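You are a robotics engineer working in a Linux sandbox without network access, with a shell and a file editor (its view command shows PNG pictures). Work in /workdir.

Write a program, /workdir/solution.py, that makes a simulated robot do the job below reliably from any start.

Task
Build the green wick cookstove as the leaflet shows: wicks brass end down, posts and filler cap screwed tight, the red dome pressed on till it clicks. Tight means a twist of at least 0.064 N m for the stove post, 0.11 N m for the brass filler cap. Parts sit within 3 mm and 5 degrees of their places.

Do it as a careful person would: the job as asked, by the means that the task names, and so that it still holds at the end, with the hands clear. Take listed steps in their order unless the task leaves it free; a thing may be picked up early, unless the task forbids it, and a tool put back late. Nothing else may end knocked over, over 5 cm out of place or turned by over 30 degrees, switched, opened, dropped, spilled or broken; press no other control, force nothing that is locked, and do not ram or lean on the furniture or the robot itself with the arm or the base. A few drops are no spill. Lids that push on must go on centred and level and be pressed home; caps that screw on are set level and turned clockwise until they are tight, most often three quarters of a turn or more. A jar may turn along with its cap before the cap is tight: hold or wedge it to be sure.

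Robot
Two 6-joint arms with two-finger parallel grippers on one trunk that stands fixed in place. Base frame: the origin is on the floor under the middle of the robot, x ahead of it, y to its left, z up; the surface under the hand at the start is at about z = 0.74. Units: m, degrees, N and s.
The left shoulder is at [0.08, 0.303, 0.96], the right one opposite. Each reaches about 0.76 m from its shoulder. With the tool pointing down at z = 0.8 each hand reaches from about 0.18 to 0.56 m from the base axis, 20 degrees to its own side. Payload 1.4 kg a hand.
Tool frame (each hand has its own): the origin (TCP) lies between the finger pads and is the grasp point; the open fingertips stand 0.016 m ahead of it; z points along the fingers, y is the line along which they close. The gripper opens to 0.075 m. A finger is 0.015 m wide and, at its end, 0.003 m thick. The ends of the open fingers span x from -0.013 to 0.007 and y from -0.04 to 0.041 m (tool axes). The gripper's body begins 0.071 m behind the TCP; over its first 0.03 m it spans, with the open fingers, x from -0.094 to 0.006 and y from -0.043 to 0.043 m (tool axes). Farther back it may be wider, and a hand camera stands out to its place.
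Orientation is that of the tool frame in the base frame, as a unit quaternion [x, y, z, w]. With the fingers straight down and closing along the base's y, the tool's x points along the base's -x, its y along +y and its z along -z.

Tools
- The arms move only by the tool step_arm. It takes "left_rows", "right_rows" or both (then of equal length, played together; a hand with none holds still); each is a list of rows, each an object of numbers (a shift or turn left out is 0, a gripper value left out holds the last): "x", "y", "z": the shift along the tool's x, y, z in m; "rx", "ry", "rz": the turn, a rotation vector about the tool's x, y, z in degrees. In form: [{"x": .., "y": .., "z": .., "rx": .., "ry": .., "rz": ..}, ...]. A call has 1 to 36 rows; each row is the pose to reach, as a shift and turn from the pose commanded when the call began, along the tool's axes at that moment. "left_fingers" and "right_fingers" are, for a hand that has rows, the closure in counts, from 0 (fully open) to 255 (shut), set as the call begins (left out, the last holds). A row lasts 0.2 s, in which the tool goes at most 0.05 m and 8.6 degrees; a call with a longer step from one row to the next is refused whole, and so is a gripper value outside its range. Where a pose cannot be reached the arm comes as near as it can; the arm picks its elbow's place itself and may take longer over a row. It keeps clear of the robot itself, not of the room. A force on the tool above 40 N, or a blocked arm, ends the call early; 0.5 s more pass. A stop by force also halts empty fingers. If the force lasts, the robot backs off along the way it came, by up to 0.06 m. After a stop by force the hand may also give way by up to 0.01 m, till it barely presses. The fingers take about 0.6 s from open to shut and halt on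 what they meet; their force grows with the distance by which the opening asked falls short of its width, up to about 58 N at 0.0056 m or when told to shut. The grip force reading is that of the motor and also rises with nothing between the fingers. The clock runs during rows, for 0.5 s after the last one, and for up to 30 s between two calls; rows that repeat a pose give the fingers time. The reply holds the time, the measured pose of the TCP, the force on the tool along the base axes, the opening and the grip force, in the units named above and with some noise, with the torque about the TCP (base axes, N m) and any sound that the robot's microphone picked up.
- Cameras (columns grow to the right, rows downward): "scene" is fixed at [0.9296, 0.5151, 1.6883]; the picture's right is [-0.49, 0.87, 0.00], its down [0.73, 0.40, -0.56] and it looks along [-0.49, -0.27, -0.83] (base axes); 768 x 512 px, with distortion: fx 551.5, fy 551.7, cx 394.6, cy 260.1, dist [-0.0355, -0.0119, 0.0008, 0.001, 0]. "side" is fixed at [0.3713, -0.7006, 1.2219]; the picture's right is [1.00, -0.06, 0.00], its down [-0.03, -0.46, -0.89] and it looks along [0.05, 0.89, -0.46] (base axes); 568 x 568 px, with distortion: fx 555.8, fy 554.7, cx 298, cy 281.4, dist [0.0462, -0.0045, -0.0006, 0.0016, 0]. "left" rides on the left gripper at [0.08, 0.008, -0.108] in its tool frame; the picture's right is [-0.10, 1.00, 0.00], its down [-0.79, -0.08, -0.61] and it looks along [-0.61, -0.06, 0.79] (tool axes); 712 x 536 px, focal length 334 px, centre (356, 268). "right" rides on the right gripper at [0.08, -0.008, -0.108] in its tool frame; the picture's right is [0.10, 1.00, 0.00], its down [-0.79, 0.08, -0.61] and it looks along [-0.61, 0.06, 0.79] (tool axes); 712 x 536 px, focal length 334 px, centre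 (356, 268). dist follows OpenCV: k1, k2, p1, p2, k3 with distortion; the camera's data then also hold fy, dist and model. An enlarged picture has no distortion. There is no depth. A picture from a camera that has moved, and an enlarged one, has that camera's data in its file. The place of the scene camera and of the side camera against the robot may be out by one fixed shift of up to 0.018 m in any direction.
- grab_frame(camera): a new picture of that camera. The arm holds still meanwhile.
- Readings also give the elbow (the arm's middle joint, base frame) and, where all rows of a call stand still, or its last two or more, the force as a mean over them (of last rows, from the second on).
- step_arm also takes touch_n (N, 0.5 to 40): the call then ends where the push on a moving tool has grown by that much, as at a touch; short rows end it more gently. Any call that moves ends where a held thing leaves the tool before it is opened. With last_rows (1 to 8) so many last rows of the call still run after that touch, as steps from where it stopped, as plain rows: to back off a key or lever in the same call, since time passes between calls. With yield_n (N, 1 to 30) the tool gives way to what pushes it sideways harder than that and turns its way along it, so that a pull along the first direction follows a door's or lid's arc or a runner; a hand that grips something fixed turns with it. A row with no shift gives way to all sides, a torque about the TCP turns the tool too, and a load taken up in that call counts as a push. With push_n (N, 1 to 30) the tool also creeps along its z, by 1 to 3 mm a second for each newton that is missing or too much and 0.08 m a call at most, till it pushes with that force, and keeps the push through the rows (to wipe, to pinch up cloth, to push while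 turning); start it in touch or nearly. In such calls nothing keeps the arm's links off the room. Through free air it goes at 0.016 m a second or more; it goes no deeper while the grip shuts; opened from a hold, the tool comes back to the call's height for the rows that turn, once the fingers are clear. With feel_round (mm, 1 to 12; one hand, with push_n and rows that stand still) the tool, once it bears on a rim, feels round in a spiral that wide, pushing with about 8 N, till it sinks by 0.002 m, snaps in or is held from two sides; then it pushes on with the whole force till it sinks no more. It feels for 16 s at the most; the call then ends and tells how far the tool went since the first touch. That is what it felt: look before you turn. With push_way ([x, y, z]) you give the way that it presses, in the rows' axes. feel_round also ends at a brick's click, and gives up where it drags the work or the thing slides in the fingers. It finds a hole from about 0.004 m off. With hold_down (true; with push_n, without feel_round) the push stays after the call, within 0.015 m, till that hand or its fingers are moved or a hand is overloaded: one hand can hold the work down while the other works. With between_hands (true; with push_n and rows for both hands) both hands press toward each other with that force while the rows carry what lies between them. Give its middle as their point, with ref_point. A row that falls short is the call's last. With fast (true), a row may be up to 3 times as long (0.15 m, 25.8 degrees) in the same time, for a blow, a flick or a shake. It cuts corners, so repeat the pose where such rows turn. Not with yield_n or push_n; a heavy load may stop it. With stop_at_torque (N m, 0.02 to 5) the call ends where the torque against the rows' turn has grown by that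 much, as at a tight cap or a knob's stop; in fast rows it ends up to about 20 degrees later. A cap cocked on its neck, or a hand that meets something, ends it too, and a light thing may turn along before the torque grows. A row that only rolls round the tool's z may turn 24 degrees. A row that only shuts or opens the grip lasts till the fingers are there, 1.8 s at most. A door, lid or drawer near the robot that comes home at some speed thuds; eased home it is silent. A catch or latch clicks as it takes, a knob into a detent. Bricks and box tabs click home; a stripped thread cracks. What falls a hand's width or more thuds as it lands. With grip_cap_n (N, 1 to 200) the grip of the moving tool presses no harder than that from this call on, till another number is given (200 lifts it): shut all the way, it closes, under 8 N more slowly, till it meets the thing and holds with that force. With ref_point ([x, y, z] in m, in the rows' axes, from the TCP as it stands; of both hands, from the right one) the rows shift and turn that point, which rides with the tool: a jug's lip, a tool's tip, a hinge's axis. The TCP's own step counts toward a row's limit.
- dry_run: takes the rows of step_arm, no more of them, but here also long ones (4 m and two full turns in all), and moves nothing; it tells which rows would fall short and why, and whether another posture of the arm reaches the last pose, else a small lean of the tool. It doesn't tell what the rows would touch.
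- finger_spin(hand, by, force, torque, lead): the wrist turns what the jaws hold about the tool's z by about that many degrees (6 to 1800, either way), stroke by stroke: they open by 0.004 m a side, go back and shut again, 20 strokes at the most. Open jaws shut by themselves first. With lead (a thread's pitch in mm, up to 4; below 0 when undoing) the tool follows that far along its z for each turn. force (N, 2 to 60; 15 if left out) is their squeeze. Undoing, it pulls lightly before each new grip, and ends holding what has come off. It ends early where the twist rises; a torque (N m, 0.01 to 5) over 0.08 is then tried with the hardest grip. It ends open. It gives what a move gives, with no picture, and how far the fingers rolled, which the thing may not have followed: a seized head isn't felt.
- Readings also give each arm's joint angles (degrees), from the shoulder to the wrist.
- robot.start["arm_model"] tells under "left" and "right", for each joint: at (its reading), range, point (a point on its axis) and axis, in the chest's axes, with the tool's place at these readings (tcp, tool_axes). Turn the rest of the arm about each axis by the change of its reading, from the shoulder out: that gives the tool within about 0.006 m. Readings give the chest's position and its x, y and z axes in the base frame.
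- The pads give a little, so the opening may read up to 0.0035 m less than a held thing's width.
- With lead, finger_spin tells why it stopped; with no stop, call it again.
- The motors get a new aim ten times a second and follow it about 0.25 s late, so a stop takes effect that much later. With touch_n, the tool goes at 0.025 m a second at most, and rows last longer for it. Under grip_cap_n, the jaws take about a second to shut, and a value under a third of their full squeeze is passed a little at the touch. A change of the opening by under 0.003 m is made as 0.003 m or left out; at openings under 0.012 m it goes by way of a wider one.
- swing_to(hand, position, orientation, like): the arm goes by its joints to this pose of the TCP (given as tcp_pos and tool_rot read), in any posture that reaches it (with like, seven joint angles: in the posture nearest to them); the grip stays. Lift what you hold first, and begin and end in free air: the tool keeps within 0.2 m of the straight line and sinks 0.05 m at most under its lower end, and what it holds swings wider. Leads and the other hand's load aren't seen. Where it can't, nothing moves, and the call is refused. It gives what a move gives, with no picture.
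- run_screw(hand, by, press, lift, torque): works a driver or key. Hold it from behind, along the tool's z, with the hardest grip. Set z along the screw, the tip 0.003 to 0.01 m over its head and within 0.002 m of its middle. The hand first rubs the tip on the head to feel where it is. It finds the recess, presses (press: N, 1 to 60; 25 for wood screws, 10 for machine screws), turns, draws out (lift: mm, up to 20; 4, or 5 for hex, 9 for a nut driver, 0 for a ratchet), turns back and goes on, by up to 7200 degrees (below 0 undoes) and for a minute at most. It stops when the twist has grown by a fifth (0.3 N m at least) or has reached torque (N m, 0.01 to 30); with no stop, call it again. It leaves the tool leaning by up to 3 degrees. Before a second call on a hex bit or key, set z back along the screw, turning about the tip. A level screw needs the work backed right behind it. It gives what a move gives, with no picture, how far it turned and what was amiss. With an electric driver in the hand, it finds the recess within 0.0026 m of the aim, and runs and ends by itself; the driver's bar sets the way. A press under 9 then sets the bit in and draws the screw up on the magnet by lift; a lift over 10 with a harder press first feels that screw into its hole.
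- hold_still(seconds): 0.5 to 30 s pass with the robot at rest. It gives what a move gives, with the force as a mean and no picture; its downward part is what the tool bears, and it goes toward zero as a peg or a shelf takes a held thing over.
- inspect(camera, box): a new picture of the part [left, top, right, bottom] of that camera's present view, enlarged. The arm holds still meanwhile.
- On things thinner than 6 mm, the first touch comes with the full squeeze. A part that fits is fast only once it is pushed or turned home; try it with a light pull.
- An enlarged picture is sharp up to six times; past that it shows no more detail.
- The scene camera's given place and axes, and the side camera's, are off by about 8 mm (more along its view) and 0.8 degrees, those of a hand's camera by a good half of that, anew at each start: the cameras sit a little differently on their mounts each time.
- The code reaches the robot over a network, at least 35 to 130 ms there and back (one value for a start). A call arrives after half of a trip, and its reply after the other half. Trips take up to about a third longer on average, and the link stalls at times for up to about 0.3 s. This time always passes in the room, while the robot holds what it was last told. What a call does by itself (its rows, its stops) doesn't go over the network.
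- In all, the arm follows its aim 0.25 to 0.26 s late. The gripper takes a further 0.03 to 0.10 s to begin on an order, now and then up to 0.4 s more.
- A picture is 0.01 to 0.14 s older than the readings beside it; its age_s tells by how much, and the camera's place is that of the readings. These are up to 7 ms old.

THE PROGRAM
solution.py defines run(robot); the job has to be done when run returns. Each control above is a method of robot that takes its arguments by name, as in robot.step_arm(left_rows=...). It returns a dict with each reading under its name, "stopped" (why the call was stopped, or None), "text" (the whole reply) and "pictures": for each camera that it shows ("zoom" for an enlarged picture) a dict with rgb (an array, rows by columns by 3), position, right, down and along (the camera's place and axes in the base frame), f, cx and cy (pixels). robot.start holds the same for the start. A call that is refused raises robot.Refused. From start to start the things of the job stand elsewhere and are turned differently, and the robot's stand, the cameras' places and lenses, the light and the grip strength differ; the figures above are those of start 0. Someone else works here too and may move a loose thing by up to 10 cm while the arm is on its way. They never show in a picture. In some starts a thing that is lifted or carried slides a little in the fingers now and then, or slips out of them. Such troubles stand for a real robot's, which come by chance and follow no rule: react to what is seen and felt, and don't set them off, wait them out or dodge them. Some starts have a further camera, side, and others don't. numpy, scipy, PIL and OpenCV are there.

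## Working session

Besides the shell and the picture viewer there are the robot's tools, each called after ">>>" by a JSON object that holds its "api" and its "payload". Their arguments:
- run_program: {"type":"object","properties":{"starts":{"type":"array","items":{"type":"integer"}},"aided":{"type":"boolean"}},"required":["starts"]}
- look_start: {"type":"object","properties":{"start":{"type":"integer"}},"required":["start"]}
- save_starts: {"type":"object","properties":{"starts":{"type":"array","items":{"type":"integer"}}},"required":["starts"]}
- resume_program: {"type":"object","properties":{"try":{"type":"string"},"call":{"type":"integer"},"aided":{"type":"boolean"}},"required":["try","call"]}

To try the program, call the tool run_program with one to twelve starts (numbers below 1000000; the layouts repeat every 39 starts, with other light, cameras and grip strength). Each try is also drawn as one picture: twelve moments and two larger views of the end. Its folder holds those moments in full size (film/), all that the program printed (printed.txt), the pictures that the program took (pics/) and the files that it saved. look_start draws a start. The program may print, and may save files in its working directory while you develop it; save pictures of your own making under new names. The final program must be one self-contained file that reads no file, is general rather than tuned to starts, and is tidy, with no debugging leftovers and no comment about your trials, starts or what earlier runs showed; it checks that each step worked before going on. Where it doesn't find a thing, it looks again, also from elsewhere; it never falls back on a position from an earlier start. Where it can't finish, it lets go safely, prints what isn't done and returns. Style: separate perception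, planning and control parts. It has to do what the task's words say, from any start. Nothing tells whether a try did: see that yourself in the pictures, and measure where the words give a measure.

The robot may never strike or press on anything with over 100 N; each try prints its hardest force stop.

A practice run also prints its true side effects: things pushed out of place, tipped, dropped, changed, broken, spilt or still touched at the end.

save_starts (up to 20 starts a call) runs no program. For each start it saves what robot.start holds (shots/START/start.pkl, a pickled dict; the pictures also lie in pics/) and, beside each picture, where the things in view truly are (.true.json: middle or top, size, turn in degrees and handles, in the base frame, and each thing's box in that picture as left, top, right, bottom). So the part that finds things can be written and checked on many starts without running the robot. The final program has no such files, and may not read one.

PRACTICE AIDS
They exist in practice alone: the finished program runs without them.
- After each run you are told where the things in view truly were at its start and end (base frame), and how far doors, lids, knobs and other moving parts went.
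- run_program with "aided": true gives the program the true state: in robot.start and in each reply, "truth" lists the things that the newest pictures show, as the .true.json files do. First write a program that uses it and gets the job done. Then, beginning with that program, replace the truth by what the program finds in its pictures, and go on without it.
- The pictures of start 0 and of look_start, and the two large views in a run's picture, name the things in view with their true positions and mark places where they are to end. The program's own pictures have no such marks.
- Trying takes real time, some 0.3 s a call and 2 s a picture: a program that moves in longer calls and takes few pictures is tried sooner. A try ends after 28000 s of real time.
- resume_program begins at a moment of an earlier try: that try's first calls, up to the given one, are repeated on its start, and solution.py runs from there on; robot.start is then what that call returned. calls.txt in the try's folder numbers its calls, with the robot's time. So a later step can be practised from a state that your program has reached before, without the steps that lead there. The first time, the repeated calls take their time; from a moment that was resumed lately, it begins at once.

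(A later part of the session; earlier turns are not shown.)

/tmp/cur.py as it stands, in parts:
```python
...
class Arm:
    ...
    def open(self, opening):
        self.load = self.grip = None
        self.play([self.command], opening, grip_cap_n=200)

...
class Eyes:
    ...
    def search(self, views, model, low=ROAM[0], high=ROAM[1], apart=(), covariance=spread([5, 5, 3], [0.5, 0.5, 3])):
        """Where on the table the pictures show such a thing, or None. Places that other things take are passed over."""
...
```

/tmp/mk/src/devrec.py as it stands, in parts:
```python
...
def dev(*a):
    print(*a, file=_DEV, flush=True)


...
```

```bash
cd /workdir && cat mock.py mockall.sh rep.py; cat src/kin.py | sed -n 1,134p
```

```text
# offline kinematic mock: python mock.py START... (perfect perception; prints plans, troubles, collisions)
import sys,os,time,pickle,importlib.util,numpy as np
from build import build
src=build(); S=type(sys)('sol'); sys.modules['sol']=S
OUT=[]; VERB='-v' in sys.argv
def debug(tag,*a):
    if tag in('PLAN','TWIST','TROUBLE','TOW','STAGE','TOWED') or (tag=='travel' and a[2] is None):
        OUT.append((tag,)+a)
        if VERB: print(tag,*(a if tag!='travel' else (a[0].side,a[0].pose[:3,3],a[1][:3,3])),flush=True)
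S.debug=debug; S.U=np.r_[[1e3]*3,[57.3]*3]
open('/tmp/mock_%d.py'%os.getpid(),'w').write(src)
exec(compile(src,'/tmp/mock_%d.py'%os.getpid(),'exec'),S.__dict__)
from sol import *
np.set_printoptions(precision=3,suppress=True,linewidth=200)
M={m.name:m for m in vars(S).values() if isinstance(m,Model)}
L=pickle.load(open('/workdir/v/layouts.pkl','rb'))
class Robot:
    Refused=KeyboardInterrupt
    def __init__(s):
        s.K={k:Kinematics(k) for k in('left','right')}; s.cmd={'left':pose([.3,.34,1.03],tool_axes(0,0)),'right':pose([.274,-.0075,.98],tool_axes(0,0))}
        s.w={k:.075 for k in s.K}; s.now=dict(s.cmd); s.fz=0; s.tz=0; s.job=None; s.seat=None; s.turned={}; s.rows=s.calls=s.pics=0; s.worst=[]
        s.start=s.reply(); s.start['pictures']={k:s.pic(k) for k in s.K}
    def pic(s,k,box=None):
        t=s.now[k]@s.K[k].camera_mount(); f,cx,cy=334,356,268
        if box is not None: z=712/(box[2]-box[0]); f,cx,cy=f*z,(cx-box[0])*z,(cy-box[1])*z
        return dict(rgb=np.zeros((536,712,3),np.uint8),f=f,cx=cx,cy=cy,position=t[:3,3],right=t[:3,0],down=t[:3,1],along=t[:3,2])
    def reply(s,text='',stopped=None):
        r=dict(text=text,stopped=stopped)
        for k,K in s.K.items():
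            q=K.inverse(s.now[k])[0]
            r.update({k+'_tcp_pos':s.now[k][:3,3],k+'_joint angles':[-K.sign*q[0],q[1],0,q[2],q[3],90+K.sign*q[4],K.sign*q[5]],k+'_grip_width':s.w[k],k+'_wrist_force':[0,0,s.fz],k+'_ft_torque':[0,0,s.tz]})
        return r
    def grab_frame(s,camera): s.pics+=1; return dict(pictures={camera:s.pic(camera)})
    def inspect(s,camera,box): s.pics+=1; return dict(pictures={'zoom':s.pic(camera,box)})
    def step_arm(s,**o):
        k='left' if 'left_rows' in o else 'right'; K=s.K[k]; cell=s.job.cell; A=next(a for a in cell.arms if a.side==k); s.calls+=1; s.rows+=len(o[k+'_rows'])+2.5
        if k+'_fingers' in o: s.w[k]=A.grip.thickness if o[k+'_fingers']==255 else .075*(1-o[k+'_fingers']/255)
        c0=last=s.cmd[k]; text=''; stopped=None; s.fz=s.tz=0
        gripped=[] if A.grip is None else [min([t for t in cell.eyes.things if A.grip in [GRIPS.get(t.model)]+HITCHES.get(t.model,[])],key=lambda t:np.linalg.norm(outline(t)-s.now[k][:3,3],axis=1).min())]
        room=cell.room(gripped); B=cell.partner(A); bb=arm_balls(B.kin,s.now[B.side],s.w[B.side])[::3]
        assert 1<=len(o[k+'_rows'])<=36
        for w in o[k+'_rows']:
            t=nudge(c0,np.r_[[w['x'],w['y'],w['z']],np.radians([w['rx'],w['ry'],w['rz']])]); d=offset(last,t)
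            assert np.linalg.norm(d[:3])<.05*(3 if o.get('fast') else 1) and np.degrees(np.linalg.norm(d[3:]))<8.6*(3 if o.get('fast') else 1),d
            q,sl=K.inverse(t)
            if sl<0 or np.any(q<K.LOW-2) or np.any(q>K.HIGH+2): text='out of reach'; OUT.append(('REACH',k,sl,q)); break
            last=t; ab=arm_balls(K,t,s.w[k]); c=room.clearance(ab)
            if c<-0.001: OUT.append(('HIT',k,round(c*1e3,1),t[:3,3]))
            c=(np.linalg.norm(ab[::3,None,:3]-bb[:,:3],axis=2)-ab[::3,3:]-bb[:,3]).min()
            if c<0.01: OUT.append(('ARMS',k,round(c*1e3,1)))
        s.cmd[k]=s.now[k]=last
        if A.load is not None and s.seat is not None:
            aside,h,_=s.seat.miss(last@A.load.local)
            if aside<.004 and h<s.seat.rest: s.fz=(s.seat.rest-h)*1000; s.now[k]=raised(last,s.seat.rest-h); text='snap' if s.fz>4.2 else ''
        if A.load is None and A.grip is not None and gripped[0].model in THREADS:
            p=gripped[0]; s.turned[p]=s.turned.get(p,0)-np.degrees(rotvec(last[:3,:3]@c0[:3,:3].T)[2])
            if s.turned[p]>THREADS[p.model][1]: s.tz=.3; p.local[2,3]=p.seat.local[2,3]
        return s.reply(text,stopped)
def survey(cell):
    l=L[cell.robot.n]; cell.tank=cell.eyes.add(TANK,l['tank'].copy(),STANDING)
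    for m in cell.LOOSE: cell.enrol(m,l[m.name].copy())
    cell.surveyed=True
    for a in cell.arms[::-1]: cell.park(a)
def observe(eyes,views,thing,widely=False):
    n=max(len(visible_edges(v.picture,thing.model.solids,inv(v.camera)@thing.pose,eyes.screens(v,thing.model,thing.pose,[thing]))) for v in views)
    return Fit(thing.pose,score=.8*(n>=15),count=n)
def hunt(cell,model,spots,apart=(),**o):
    for arm in sorted(cell.arms,key=lambda arm:(arm.load is not None,np.linalg.norm(spots[0]-arm.kin.base))):
        if cell.face(arm,spots[0],0.38,lean=20): break
    return standing(next(t for t in apart if t.model is model).pose)
place=Fitter.place
def placing(f,arm,seat):
    f.cell.robot.seat=seat
    try: return place(f,arm,seat)
    finally: f.cell.robot.seat=None
Arm.loaded=lambda a,t,p,f:raised(t,f[2]/1e4)
Cell.survey=survey; Eyes.observe=observe; Cell.hunt=hunt; Fitter.place=placing
def start(i):
    r=Robot(); r.n=i; r.job=j=Job(r); OUT.clear(); return j
def report(i,j,t0):
    r=j.cell.robot; t=j.cell.tank.pose; s=[]
    plans={}
    for o in OUT:
        if o[0]=='PLAN': plans[o[1]]=max(plans.get(o[1],0),o[4]) if o[1]=='wick' else (plans[o[1]]+'/' if o[1] in plans else '')+o[2][0].upper()+str(o[4])
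    print('%2d'%i,'done',len(j.done),'tank %.0f %.0f %.0f in %.0f'%(t[0,3]*1e3,t[1,3]*1e3,bearing(t[:3,0]),j.layout.inset(t[None,:2,3])[0]*1e3),
      'tow',''.join(o[1][0]+str(o[4]) for o in OUT if o[0]=='TOW'),'stage',''.join(o[1].split()[-1][0] for o in OUT if o[0]=='STAGE'),
      'lean',' '.join('%s%s'%(k.split()[0][0] if 'sleeve' in k else k.split()[-1][:2],v) for k,v in plans.items()),
      'twist',' '.join('%d/%d'%(o[3],o[5]) for o in OUT if o[0]=='TWIST'),'calls %d pics %d %.0fs cpu %.0f'%(r.calls,r.pics,r.rows*.2,time.time()-t0),flush=True)
    bad=[o for o in OUT if o[0] in('TROUBLE','HIT','ARMS','REACH')]; seen={}
    for o in bad: seen.setdefault((o[0],str(o[1])),[]).append(o)
    for k,v in seen.items(): print('     ',len(v),'x',*min(v,key=lambda o:o[2] if len(o)>2 else 0),flush=True)
if __name__=='__main__':
    for i in [int(a) for a in sys.argv[1:] if a[0]!='-']:
        t0=time.time(); j=start(i)
        if '-a' in sys.argv: j.assemble=lambda:0
        j.run(); report(i,j,t0)
export OMP_NUM_THREADS=1 OPENBLAS_NUM_THREADS=1
echo "$@" | tr ' ' '\n' | xargs -P2 -I{} sh -c 'python mock.py {} > /tmp/mk_{}.txt 2>&1'
for i in "$@"; do sed 's/Not done.*//' /tmp/mk_$i.txt | tail -8; done
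import sys,re,glob
# compact report of runs: python rep.py 029 ...
for run in sys.argv[1:]:
    for d in sorted(glob.glob(f'runs/{run}*')):
        print('==',d,open(d+'/printed.txt').read()[-300:].strip()); line=''; scr=''; low={}
        for l in open(d+'/dev.txt'):
            m=re.match(r'\[(\d+) \d+ \d+\] (.*)',l)
            if not m: continue
            n,r=m.groups()
            if r.startswith('PLAN'): line+=' |%s %s'%(n,r[5:].replace('right','R').replace('left','L'))
            elif r.startswith('obs'):
                k=re.match(r'obs (.*) f\d+ score ([\d.-]+) n(\d+)',r)
                if float(k[2])<.5 and int(k[3])>25: line+=' ?%s:%s'%(k[1].split()[-1][:3],k[2][1:])
            elif r.startswith('twists'): scr=scr[-24:]+r[7:]
            elif r.startswith('screwed'): last=r
            elif r.startswith('SEATED'):
                v=re.findall(r'-?\d+\.?\d*',r)
                line+=' -> %s'%' '.join('%.1f'%float(x) for x in v)+('' if 'True' in r else ' UNSEEN')
                if scr: line+=' '+last+scr; scr=''
                if 'wick' not in r or len(line)>200: print(line); line=''
            elif re.match('TROUBLE|WIDE|TWIST|STOPPED|FOUND|NO R|TOW|STAGE|HOP|SLIP|LYING',r): line+=' [%s %s]'%(n,r[:150].replace('array',''))
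        print(line)
import numpy as np
from scipy.spatial.transform import Rotation

UP = np.array([0.0, 0.0, 1.0])
CAMERA, CAMERA_PITCH = np.array([0.0798, 0.0, -0.1077]), 37.73


def unit(v):
    v = np.asarray(v, float)
    return v / np.linalg.norm(v)


def rot(vector):
    """Rotation matrix of a rotation vector in radians."""
    x, y, z = vector
    angle = np.sqrt(x * x + y * y + z * z)
    k = np.array([[0.0, -z, y], [z, 0.0, -x], [-y, x, 0.0]])
    if angle < 1e-9:
        return np.eye(3) + k
    return np.eye(3) + np.sin(angle) / angle * k + (1 - np.cos(angle)) / angle ** 2 * (k @ k)


def rotvec(matrix):
    return Rotation.from_matrix(matrix).as_rotvec()


def rot_z(degrees):
    return rot([0, 0, np.radians(degrees)])


def pose(position=(0, 0, 0), axes=None):
    t = np.eye(4)
    t[:3, 3] = position
    if axes is not None:
        t[:3, :3] = axes
    return t


def inv(t):
    return pose(-t[:3, :3].T @ t[:3, 3], t[:3, :3].T)


def apply(t, points):
    return np.asarray(points, float) @ t[:3, :3].T + t[:3, 3]


def blend(a, b, share):
    return pose(a[:3, 3] + share * (b[:3, 3] - a[:3, 3]), a[:3, :3] @ rot(share * rotvec(a[:3, :3].T @ b[:3, :3])))


def raised(t, height):
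    return pose(height * UP) @ t


def bearing(vector):
    return np.degrees(np.arctan2(vector[1], vector[0]))


def wrap(degrees):
    return (degrees + 180.0) % 360.0 - 180.0


def tool_axes(heading, lean):
    """Jaws level, fingers leaning from straight down toward the compass heading (degrees)."""
    s, c = np.sin(np.radians(lean)), np.cos(np.radians(lean))
    return rot_z(heading) @ np.array([[-c, 0, s], [0, 1, 0], [-s, 0, -c]])


class Kinematics:
    """One arm. Angles in degrees: swing, shoulder, elbow, wrist pitch, wrist yaw, roll."""
    UPPER, FORE, FORE_SIDE, WRIST, HAND, CRANK, SHOULDER = 0.264, 0.245, 0.06, 0.074, 0.1663, 0.044, 0.02
    LOW = np.array([-148.0, -88.0, 2.0, -88.0, -88.0, -118.0])
    HIGH = np.array([148.0, 118.0, 175.0, 88.0, 88.0, 118.0])

    def __init__(self, side):
        self.sign = 1.0 if side == 'left' else -1.0
        self.base = np.array([0.06, 0.3 * self.sign, 0.96])

    def camera_mount(self):
        axes = rot_z(5.59 * self.sign) @ rot([0, -np.radians(CAMERA_PITCH), 0]) @ rot_z(90)
        return pose(CAMERA + (0, 0.0078 * self.sign, 0), axes)

    def from_readings(self, a):
        return np.array([-self.sign * a[0], a[1], a[3], a[4], self.sign * (a[5] - 90.0), self.sign * a[6]])

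    def frames(self, q):
        """Points and axes of the six joints, and the tool's pose."""
        q = np.radians(q)
        r = rot([0, 0, q[0]])
        points, axes = [self.base], [UP]
        p = self.base + r @ [self.SHOULDER, 0, 0]
        for angle, link in ((q[1], (0, 0, self.UPPER)), (q[2], (-self.FORE_SIDE, 0, self.FORE)), (q[3], (0, 0, self.WRIST))):
            points.append(p)
            axes.append(r[:, 1])
            r = r @ rot([0, angle, 0])
            p = p + r @ link
        points.append(p)
        axes.append(-r[:, 0])
        r = r @ rot([-q[4], 0, 0])
        points.append(p)
        axes.append(-r[:, 2])
        r = r @ rot([0, 0, -q[5]])
        return np.array(points), np.array(axes), pose(p + r @ [self.CRANK, 0, self.HAND], r)

    def forward(self, q):
        return self.frames(q)[2]

    def rates(self, q):
        """How the tool moves and turns with each joint (rows), for a radian."""
        points, axes, t = self.frames(q)
        return np.c_[np.cross(axes, t[:3, 3] - points), axes]

    def shifting(self, q):
        """The joints' turns that shift the tool along each of the base's axes (columns), for a metre. They stay finite at full stretch."""
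        rates = self.rates(q)
        return np.degrees(rates @ np.linalg.inv(rates.T @ rates + 1e-4 * np.eye(6)))[:, :3]

    def inverse(self, t):
        """Joint angles for a tool pose, and the slack left in the arm's stretch (m, below 0: out of reach)."""
        r = t[:3, :3]
        w = t[:3, 3] - r @ [self.CRANK, 0, self.HAND] - self.base
        swing = np.arctan2(w[1], w[0])
        r = rot([0, 0, -swing]) @ r
        yaw = np.arcsin(np.clip(r[1, 2], -1, 1))
        pitch = np.arctan2(r[0, 2], r[2, 2]) % (2 * np.pi)
        rest = (rot([0, pitch, 0]) @ rot([-yaw, 0, 0])).T @ r
        roll = -np.arctan2(rest[1, 0], rest[0, 0])
        out = np.hypot(w[0], w[1]) - self.SHOULDER - self.WRIST * np.sin(pitch)
        high = w[2] - self.WRIST * np.cos(pitch)
        fore, span = np.hypot(self.FORE, self.FORE_SIDE), np.hypot(out, high)
        bend = np.arccos(np.clip((span ** 2 - self.UPPER ** 2 - fore ** 2) / (2 * self.UPPER * fore), -1, 1))
        shoulder = np.arctan2(out, high) - np.arctan2(fore * np.sin(bend), self.UPPER + fore * np.cos(bend))
        elbow = bend + np.arctan2(self.FORE_SIDE, self.FORE)
        return np.degrees([swing, shoulder, elbow, pitch - shoulder - elbow, yaw, roll]), self.UPPER + fore - span
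```

```bash
cd /workdir && sed -n 95,191p src/vision.py; ls runs | tail -12
```

```text
    p = edges.point
    push = np.c_[normal, -np.sum(normal * p[:, :2], axis=1) / p[:, 2]] * (picture.f / p[:, 2:])
    return np.c_[push @ t[:3, :3], np.cross(p - t[:3, 3], push) @ t[:3, :3]]


def edge_candidates(picture, edges, reach, count=4):
    """The offsets of the strongest steps along each normal, and how much each is to be believed."""
    c = picture.contrast(edges, reach)
    before, mid, after = c[:, :-2], c[:, 1:-1], c[:, 2:]
    peak = np.where((mid >= before) & (mid > after) & (mid > 1.5), mid, 0)
    best = np.argsort(-peak, axis=1)[:, :count]
    place = np.arange(-reach, reach + 1) + 0.5 * (before - after) / np.minimum(before - 2 * mid + after, -1e-6)
    strength = np.take_along_axis(peak, best, 1)
    return np.where(strength > 0, np.take_along_axis(place, best, 1), 0), strength ** 2 / (strength ** 2 + 5.0 ** 2)


class Fit:
    """A thing's pose in the camera's axes, what the picture alone tells of it, and how well the edges agree (0 to 1)."""

    def __init__(self, t, information=np.zeros((6, 6)), pull=np.zeros(6), score=0.0, count=0):
        self.pose, self.information, self.pull, self.score, self.count = t, information, pull, score, count
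        self.good = score > GOOD_FIT


def refine(picture, solids, start, covariance, others=(), blur=(4.0, 2.5, 1.5, 1.0, 0.7), prior=None):
    """Pulls a model's edges onto the picture's, trusting ever nearer edges only. The outline may show a little too wide,
    and more so at the top than at the foot or the other way round."""
    t, prior = start, start if prior is None else prior
    facet = 0.15 * MM * picture.f / np.linalg.norm(start[:3, 3])
    belief = block_diag(np.linalg.inv(covariance), (0.2 + facet / 3) ** -2, 0.25 ** -2)
    for width in np.hypot(blur, 0.6 * facet):
        edges = visible_edges(picture, solids, t, others)
        if len(edges) < 8:
            return Fit(start)
        place, trust = edge_candidates(picture, edges, int(np.ceil(2.5 * width)) + 1)
        height = edges.point @ t[:3, 2]
        rates = np.c_[edge_rates(picture, edges, picture.normals(edges), t), np.ones(len(edges)), (height - height.mean()) / (height.std() + 0.01)]
        share = edges.weight / (0.8 * width) ** 2 * min(1.0, 120.0 / len(edges))
        step, away = np.zeros(8), np.r_[offset(prior, t), 0, 0]
        for _ in range(6):
            miss = place - (rates @ step)[:, None]
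            near = trust * np.exp(-0.5 * (miss / width) ** 2)
            weight = near / (near.sum(axis=1, keepdims=True) + 0.15) * share[:, None]
            normal = rates.T @ (rates * weight.sum(axis=1)[:, None])
            step = np.linalg.solve(normal + belief, rates.T @ np.sum(weight * place, axis=1) - belief @ away)
        t = nudge(t, step[:6])
    score = np.average((trust * np.exp(-0.5 * miss ** 2 / (1.2 ** 2 + facet ** 2))).max(axis=1), weights=edges.weight)
    information = normal[:6, :6] - normal[:6, 6:] @ np.linalg.solve((normal + belief)[6:, 6:], normal[6:, :6])
    return Fit(t, information, (belief @ (away + step))[:6], score, len(edges))


def step_size(picture, spots, normal, step, stride, image=None):
    """How clearly (0 to 1) the picture steps across these spots."""
    inward = picture.sample(spots - stride * normal, image) - picture.sample(spots + stride * normal, image)
    grey = inward.mean(axis=-1, keepdims=True)
    size = np.sqrt(np.sum(grey ** 2 + 4 * (inward - grey) ** 2, axis=-1) / 3)
    size *= np.where(np.sum(inward * step, axis=-1) < 0, 0.2, 1.0) * picture.inside(spots)
    return size / (size + 15)


def slide(picture, edges, t, reach, keep=2):
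    """The poses, swung about the camera by up to reach pixels, at which the model's edges lie best on the picture's."""
    edges = edges[::len(edges) // 250 + 1]
    stride = max(1.5, reach / 24)
    grid = np.arange(-reach, reach + 0.1, stride)
    shifts = np.stack(np.meshgrid(grid, grid), axis=-1)
    at = picture.pixels(edges.point)
    soft = cv2.GaussianBlur(picture.smooth, (0, 0), 0.7 * stride)
    total = (step_size(picture, at + shifts[:, :, None], picture.normals(edges), edges.step, stride, soft) @ edges.weight).astype(np.float32)
    peaks = np.argwhere(total == cv2.dilate(total, np.ones((5, 5))))
    peaks = peaks[np.argsort(-total[tuple(peaks.T)])[:keep]]
    middle = at.mean(axis=0)
    return [pose(axes=rot(np.cross(unit(picture.rays(middle)), unit(picture.rays(middle + shifts[tuple(p)]))))) @ t for p in peaks]


def match(picture, solids, t, covariance, others=()):
    """The best fit of a model that is expected at pose t, give or take the covariance. Right there a fair fit is good enough."""
    edges = visible_edges(picture, solids, t, others)
    if len(edges) < 8:
        return Fit(t)
    rates = edge_rates(picture, edges, picture.normals(edges), t)
    doubt = np.percentile(np.sqrt(np.sum(rates @ covariance * rates, axis=1)), 80)
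    starts = [t] + (slide(picture, edges, t, min(3 * doubt + 3, 140)) if doubt > 1.5 else [])
    widest = np.clip(doubt / 2, 2.5, 9.0)
    blur = np.geomspace(widest, 0.7, int(np.log(widest / 0.7) / 0.42) + 1)
    surprise = lambda fit: offset(t, fit.pose) @ np.linalg.solve(covariance, offset(t, fit.pose))
    best = max((refine(picture, solids, start, 2 * covariance, others, blur, t) for start in starts), key=lambda fit: fit.score - 0.004 * surprise(fit))
    best.good |= best.score > FAIR_FIT and surprise(best) < 9
    return best


def best_turns(picture, details, t, turns, others=()):
    """The turns of a thing about its axis, best first, by how well its details lie on the picture's edges."""
    def clarity(turn):
        edges = visible_edges(picture, details, t @ pose(axes=rot_z(turn)), others, gap=3.0)
        return np.sum(edges.weight * (step_size(picture, picture.pixels(edges.point), picture.normals(edges), edges.step, 1.8) - 0.3))
    return sorted(turns, key=clarity, reverse=True)
030_start12
030_start15
030_start17
030_start5
030_start6
030_start9
031_start12
031_start6
032_start12
032_start6
033_start12
033_start33
```

```bash
cd /workdir && cp -r src bak/src_0810 && grep -n "def shifted" -A8 src/shapes.py | head -40; grep -n "GOOD_FIT\|FAIR_FIT" src/*.py | head -4; python - <<'E'
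import re,glob,numpy as np
# force readings in free descent (well above the mouth)
for d in sorted(glob.glob('runs/02[4-9]*')+glob.glob('runs/03[12]*')):
    try: L=open(d+'/dev.txt').read().split('\n')
    except: continue
    F=[];cur=None;dep={'dome':9,'cap':11.7,'wick':46,'inner':30,'spreader':8,'outer':30,'post':11.7,'shield':6,'ring':14}
    for l in L:
        if 'PLAN' in l: cur=next((v for k,v in dep.items() if k in l),None)
        m=re.search(r'drop [\d.]+ miss \[(.*?)\] F \[(.*?)\]',l)
        if m and cur:
            a=[float(x) for x in m[1].split()];f=[float(x) for x in m[2].split()]
            if a[2]>cur+4: F.append(f[2])
    if F: print(d,len(F),np.percentile(F,[0,10,50,90,100]))
E
```

```text
55:    def shifted(self, shift):
56-        other = copy(self)
57-        other.at = self.at + np.asarray(shift) * MM
58-        return other
59-
60-    def edges(self, eye, gap):
61-        e = eye - self.at
62-        found = []
63-        for i, ((r, z), weight) in enumerate(zip(self.rz, self.weight)):
src/eyes.py:78:            if wide.score > max(GOOD_FIT, best.score) + 0.1:
src/eyes.py:125:        return standing(t) if score > GOOD_FIT and merit > 0.3 else None
src/vision.py:5:GOOD_FIT, FAIR_FIT = 0.5, 0.35
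src/vision.py:116:        self.good = score > GOOD_FIT
runs/024_start1 6 [-1.3  -1.25 -0.75 -0.05  0.1 ]
runs/024_start30 3 [-1.9  -1.74 -1.1   0.02  0.3 ]
runs/024_start33 16 [-1.9  -1.5  -0.55  0.    0.3 ]
runs/027_start0 22 [-2.7  -2.2  -0.7  -0.01  0.4 ]
runs/027_start21 39 [-4.1  -2.54 -1.2  -0.06  0.5 ]
runs/028_start1 38 [-2.5  -1.73 -1.    0.7   0.9 ]
runs/028_start2 11 [-1.7 -1.2  0.   0.4  0.5]
runs/029_start3 67 [-3.5  -1.68 -0.2   0.64  1.4 ]
runs/029_start4 47 [-2.1  -0.8   0.    0.78  1.3 ]
runs/031_start12 20 [-0.9 -0.7  0.2  0.8  0.9]
runs/031_start6 21 [-0.9 -0.3  0.4  1.1  1.6]
runs/032_start12 13 [-1.4  -1.2  -0.8   0.24  0.4 ]
runs/032_start6 23 [-2.1  -1.64 -0.5   0.08  0.6 ]
```

```bash
cd /workdir && cat t58.py replay.py; grep -h "slid\|left the tool" runs/030*/dev.txt | head -5; sed -n 1,25p src/exp22.py
```

```text
from dv import *
from eyes import *
import collections
np.set_printoptions(precision=2,suppress=True,linewidth=200)
M={m.name:m for m in globals().copy().values() if isinstance(m,Model)}
R=collections.defaultdict(list)
for run in sys.argv[1:]:
    D=[d for d in pickle.load(open(run+'/fits.pkl','rb')) if d['held'] and d['score']>.5]; cnt=collections.Counter()
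    for d in D:
        own=np.linalg.norm(d['fit'][:3,3])<.24
        cnt[d['name'],own]+=1
        if cnt[d['name'],own]>4: continue
        pic=Picture(loadpic(d['file'])); m=M[d['name']]; others=[(M[k].solids if isinstance(k,str) else hand_solids(k),p) for k,p in d['others']]
        row=[]
        for s in (0,2.5,-2.5,5,10,15,20,-5,-10):
            t=d['fit']@pose([0,0,s*1e-3]); f=match(pic,m.solids,t,spread([1,1.5,1.5],[1.5,2.5,1.5]),others)
            row.append((f.score,offset(d['fit'],f.pose)[2]*1e3))
        print('%-14s'%d['name'],'own' if own else 'oth','n%3d'%d['count'],' '.join('%.2f(%3.0f)'%r for r in row))
# replay.py RUN : replays a logged run with its own program (RUN/solution.py) and dumps all Eyes.fit inputs to RUN/fits.pkl
import sys,os,glob,json,pickle,re,numpy as np
from PIL import Image
def load(run,src=None):
    run=os.path.abspath(run); os.makedirs('/tmp/rp',exist_ok=True); os.chdir('/tmp/rp')
    S=type(sys)('sol'); sys.modules['sol']=S
    exec(compile(open(src or run+'/solution.py').read(),src or run+'/solution.py','exec'),S.__dict__)
    log=[l for l in pickle.load(open(run+'/log.pkl','rb')) if l[0]!='note']; files={}
    for f in glob.glob(run+'/pics/*.json'):
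        d=json.load(open(f)); files[(tuple(d['position']),tuple(d['along']),d['f'],d['cx'],d['age_s'])]=f.replace('.json','.png')
    class R:
        Refused=KeyboardInterrupt; n=0; last={}
        start=pickle.load(open('/workdir/shots/%s/start.pkl'%re.search(r'start(\d+)',run)[1],'rb')) if not os.path.exists(run+'/start.pkl') else pickle.load(open(run+'/start.pkl','rb'))
        def __getattr__(s,name):
            def call(**kw):
                nm,k,r,p=log[s.n]; s.n+=1; assert nm==name,(s.n,nm,name)
                P={}
                for c,d in p.items():
                    f=files[(tuple(d['position']),tuple(d['along']),d['f'],d['cx'],d['age_s'])]
                    P[c]=dict(d,rgb=np.array(Image.open(f).convert('RGB'))); s.last[id(P[c]['rgb'])]=f
                return dict(r,pictures=P)
            return call
    return S,R()
if __name__=='__main__':
    run=os.path.abspath(sys.argv[1]); S,r=load(run); S.debug=lambda *a:None; D=[]
    models={id(m.solids):m.name for m in vars(S).values() if isinstance(m,S.Model)}; hs=S.hand_solids
    def hand(w): s=hs(w); models[id(s)]=w; return s
    S.hand_solids=hand; fit0=S.Eyes.fit
    def fit(e,view,thing,more=0.0):
        t,c=e.belief.relative(thing,view.frame); f=fit0(e,view,thing,more)
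        D.append(dict(n=r.n,file=r.last[id(view.picture.rgb)],name=thing.model.name,t=t,cov=c+more+S.spread(.3,.1),held=isinstance(thing.parent,S.Tool),
             others=[(models[id(s)],p) for s,p in e.screens(view,thing.model,thing.pose,[thing])],fit=f.pose,score=f.score,count=f.count))
        return f
    S.Eyes.fit=fit
    try: (S.test if hasattr(S,"test") else S.run)(r)
    except Exception as e: print('ended',repr(e)[:100])
    print(r.n,len(D)); pickle.dump(D,open(run+'/fits.pkl','wb'))
shield up w0.0 stopped in row 7 (left hand): the held thing left the tool; the commanded pose is now the measured one ['heard: thud', 'stopped in row 7 (left hand): the held thing left the tool; the commanded pose is now the measured one'] (array([ 81.07, -62.33, 152.33]), 1)
def test(robot):
    cell = Cell(robot)
    left = cell.arms[0]
    cell.park(cell.arms[1])
    cell.surveyed = True
    def where(word):
        return next((t for t in REC.truth if word in t['name']), None)
    T = {m: cell.eyes.add(m, pose([*where(w)['centre'][:2], TABLE]), STANDING) for m, w in ((SHIELD, 'shield'), (OUTER, 'outer'), (TANK, 'tank'), (INNER, 'inner'))}
    for part, word in ((T[SHIELD], 'shield'), (T[OUTER], 'outer')) * 2:
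        g = Grip([(0, s * part.model.radius / MM, part.model.height / MM - 14, 0) for s in (1, -1)], 2.5, 50, 58, EDGE)
        cost, poses = cell.reach(left, [part]).carry(g, [(part.pose, 0.12)])
        if cost == np.inf:
            dev('cannot', word); continue
        t = poses[0]
        left.go(raised(left.pose, max(0, 1.0 - left.pose[2, 3]) + .001), raised(t, 0.12), t, opening=0.05, rest=1)
        left.shut(g)
        def note(tag):
            robot.grab_frame(camera='left'); w = where(word)
            dev(word, tag, 'w%.1f' % (left.width * 1e3), left.stopped, [l for l in extra(left)], w and (apply(inv(left.pose), w['centre']) * 1e3, w['tilt']))
        left.go(raised(t, 0.13), pace=0.02); note('up')
        left.go(pose([-0.12, -0.1, 0.15]) @ t, pose([-0.2, 0.05, 0.15]) @ t, raised(t, 0.13), rest=1); note('back')
        left.go(t, pace=0.02); left.open(0.05); left.go(raised(t, 0.13)); note('off')
        w = where(word)
        if w: part.local = pose([*w['centre'][:2], TABLE])
```

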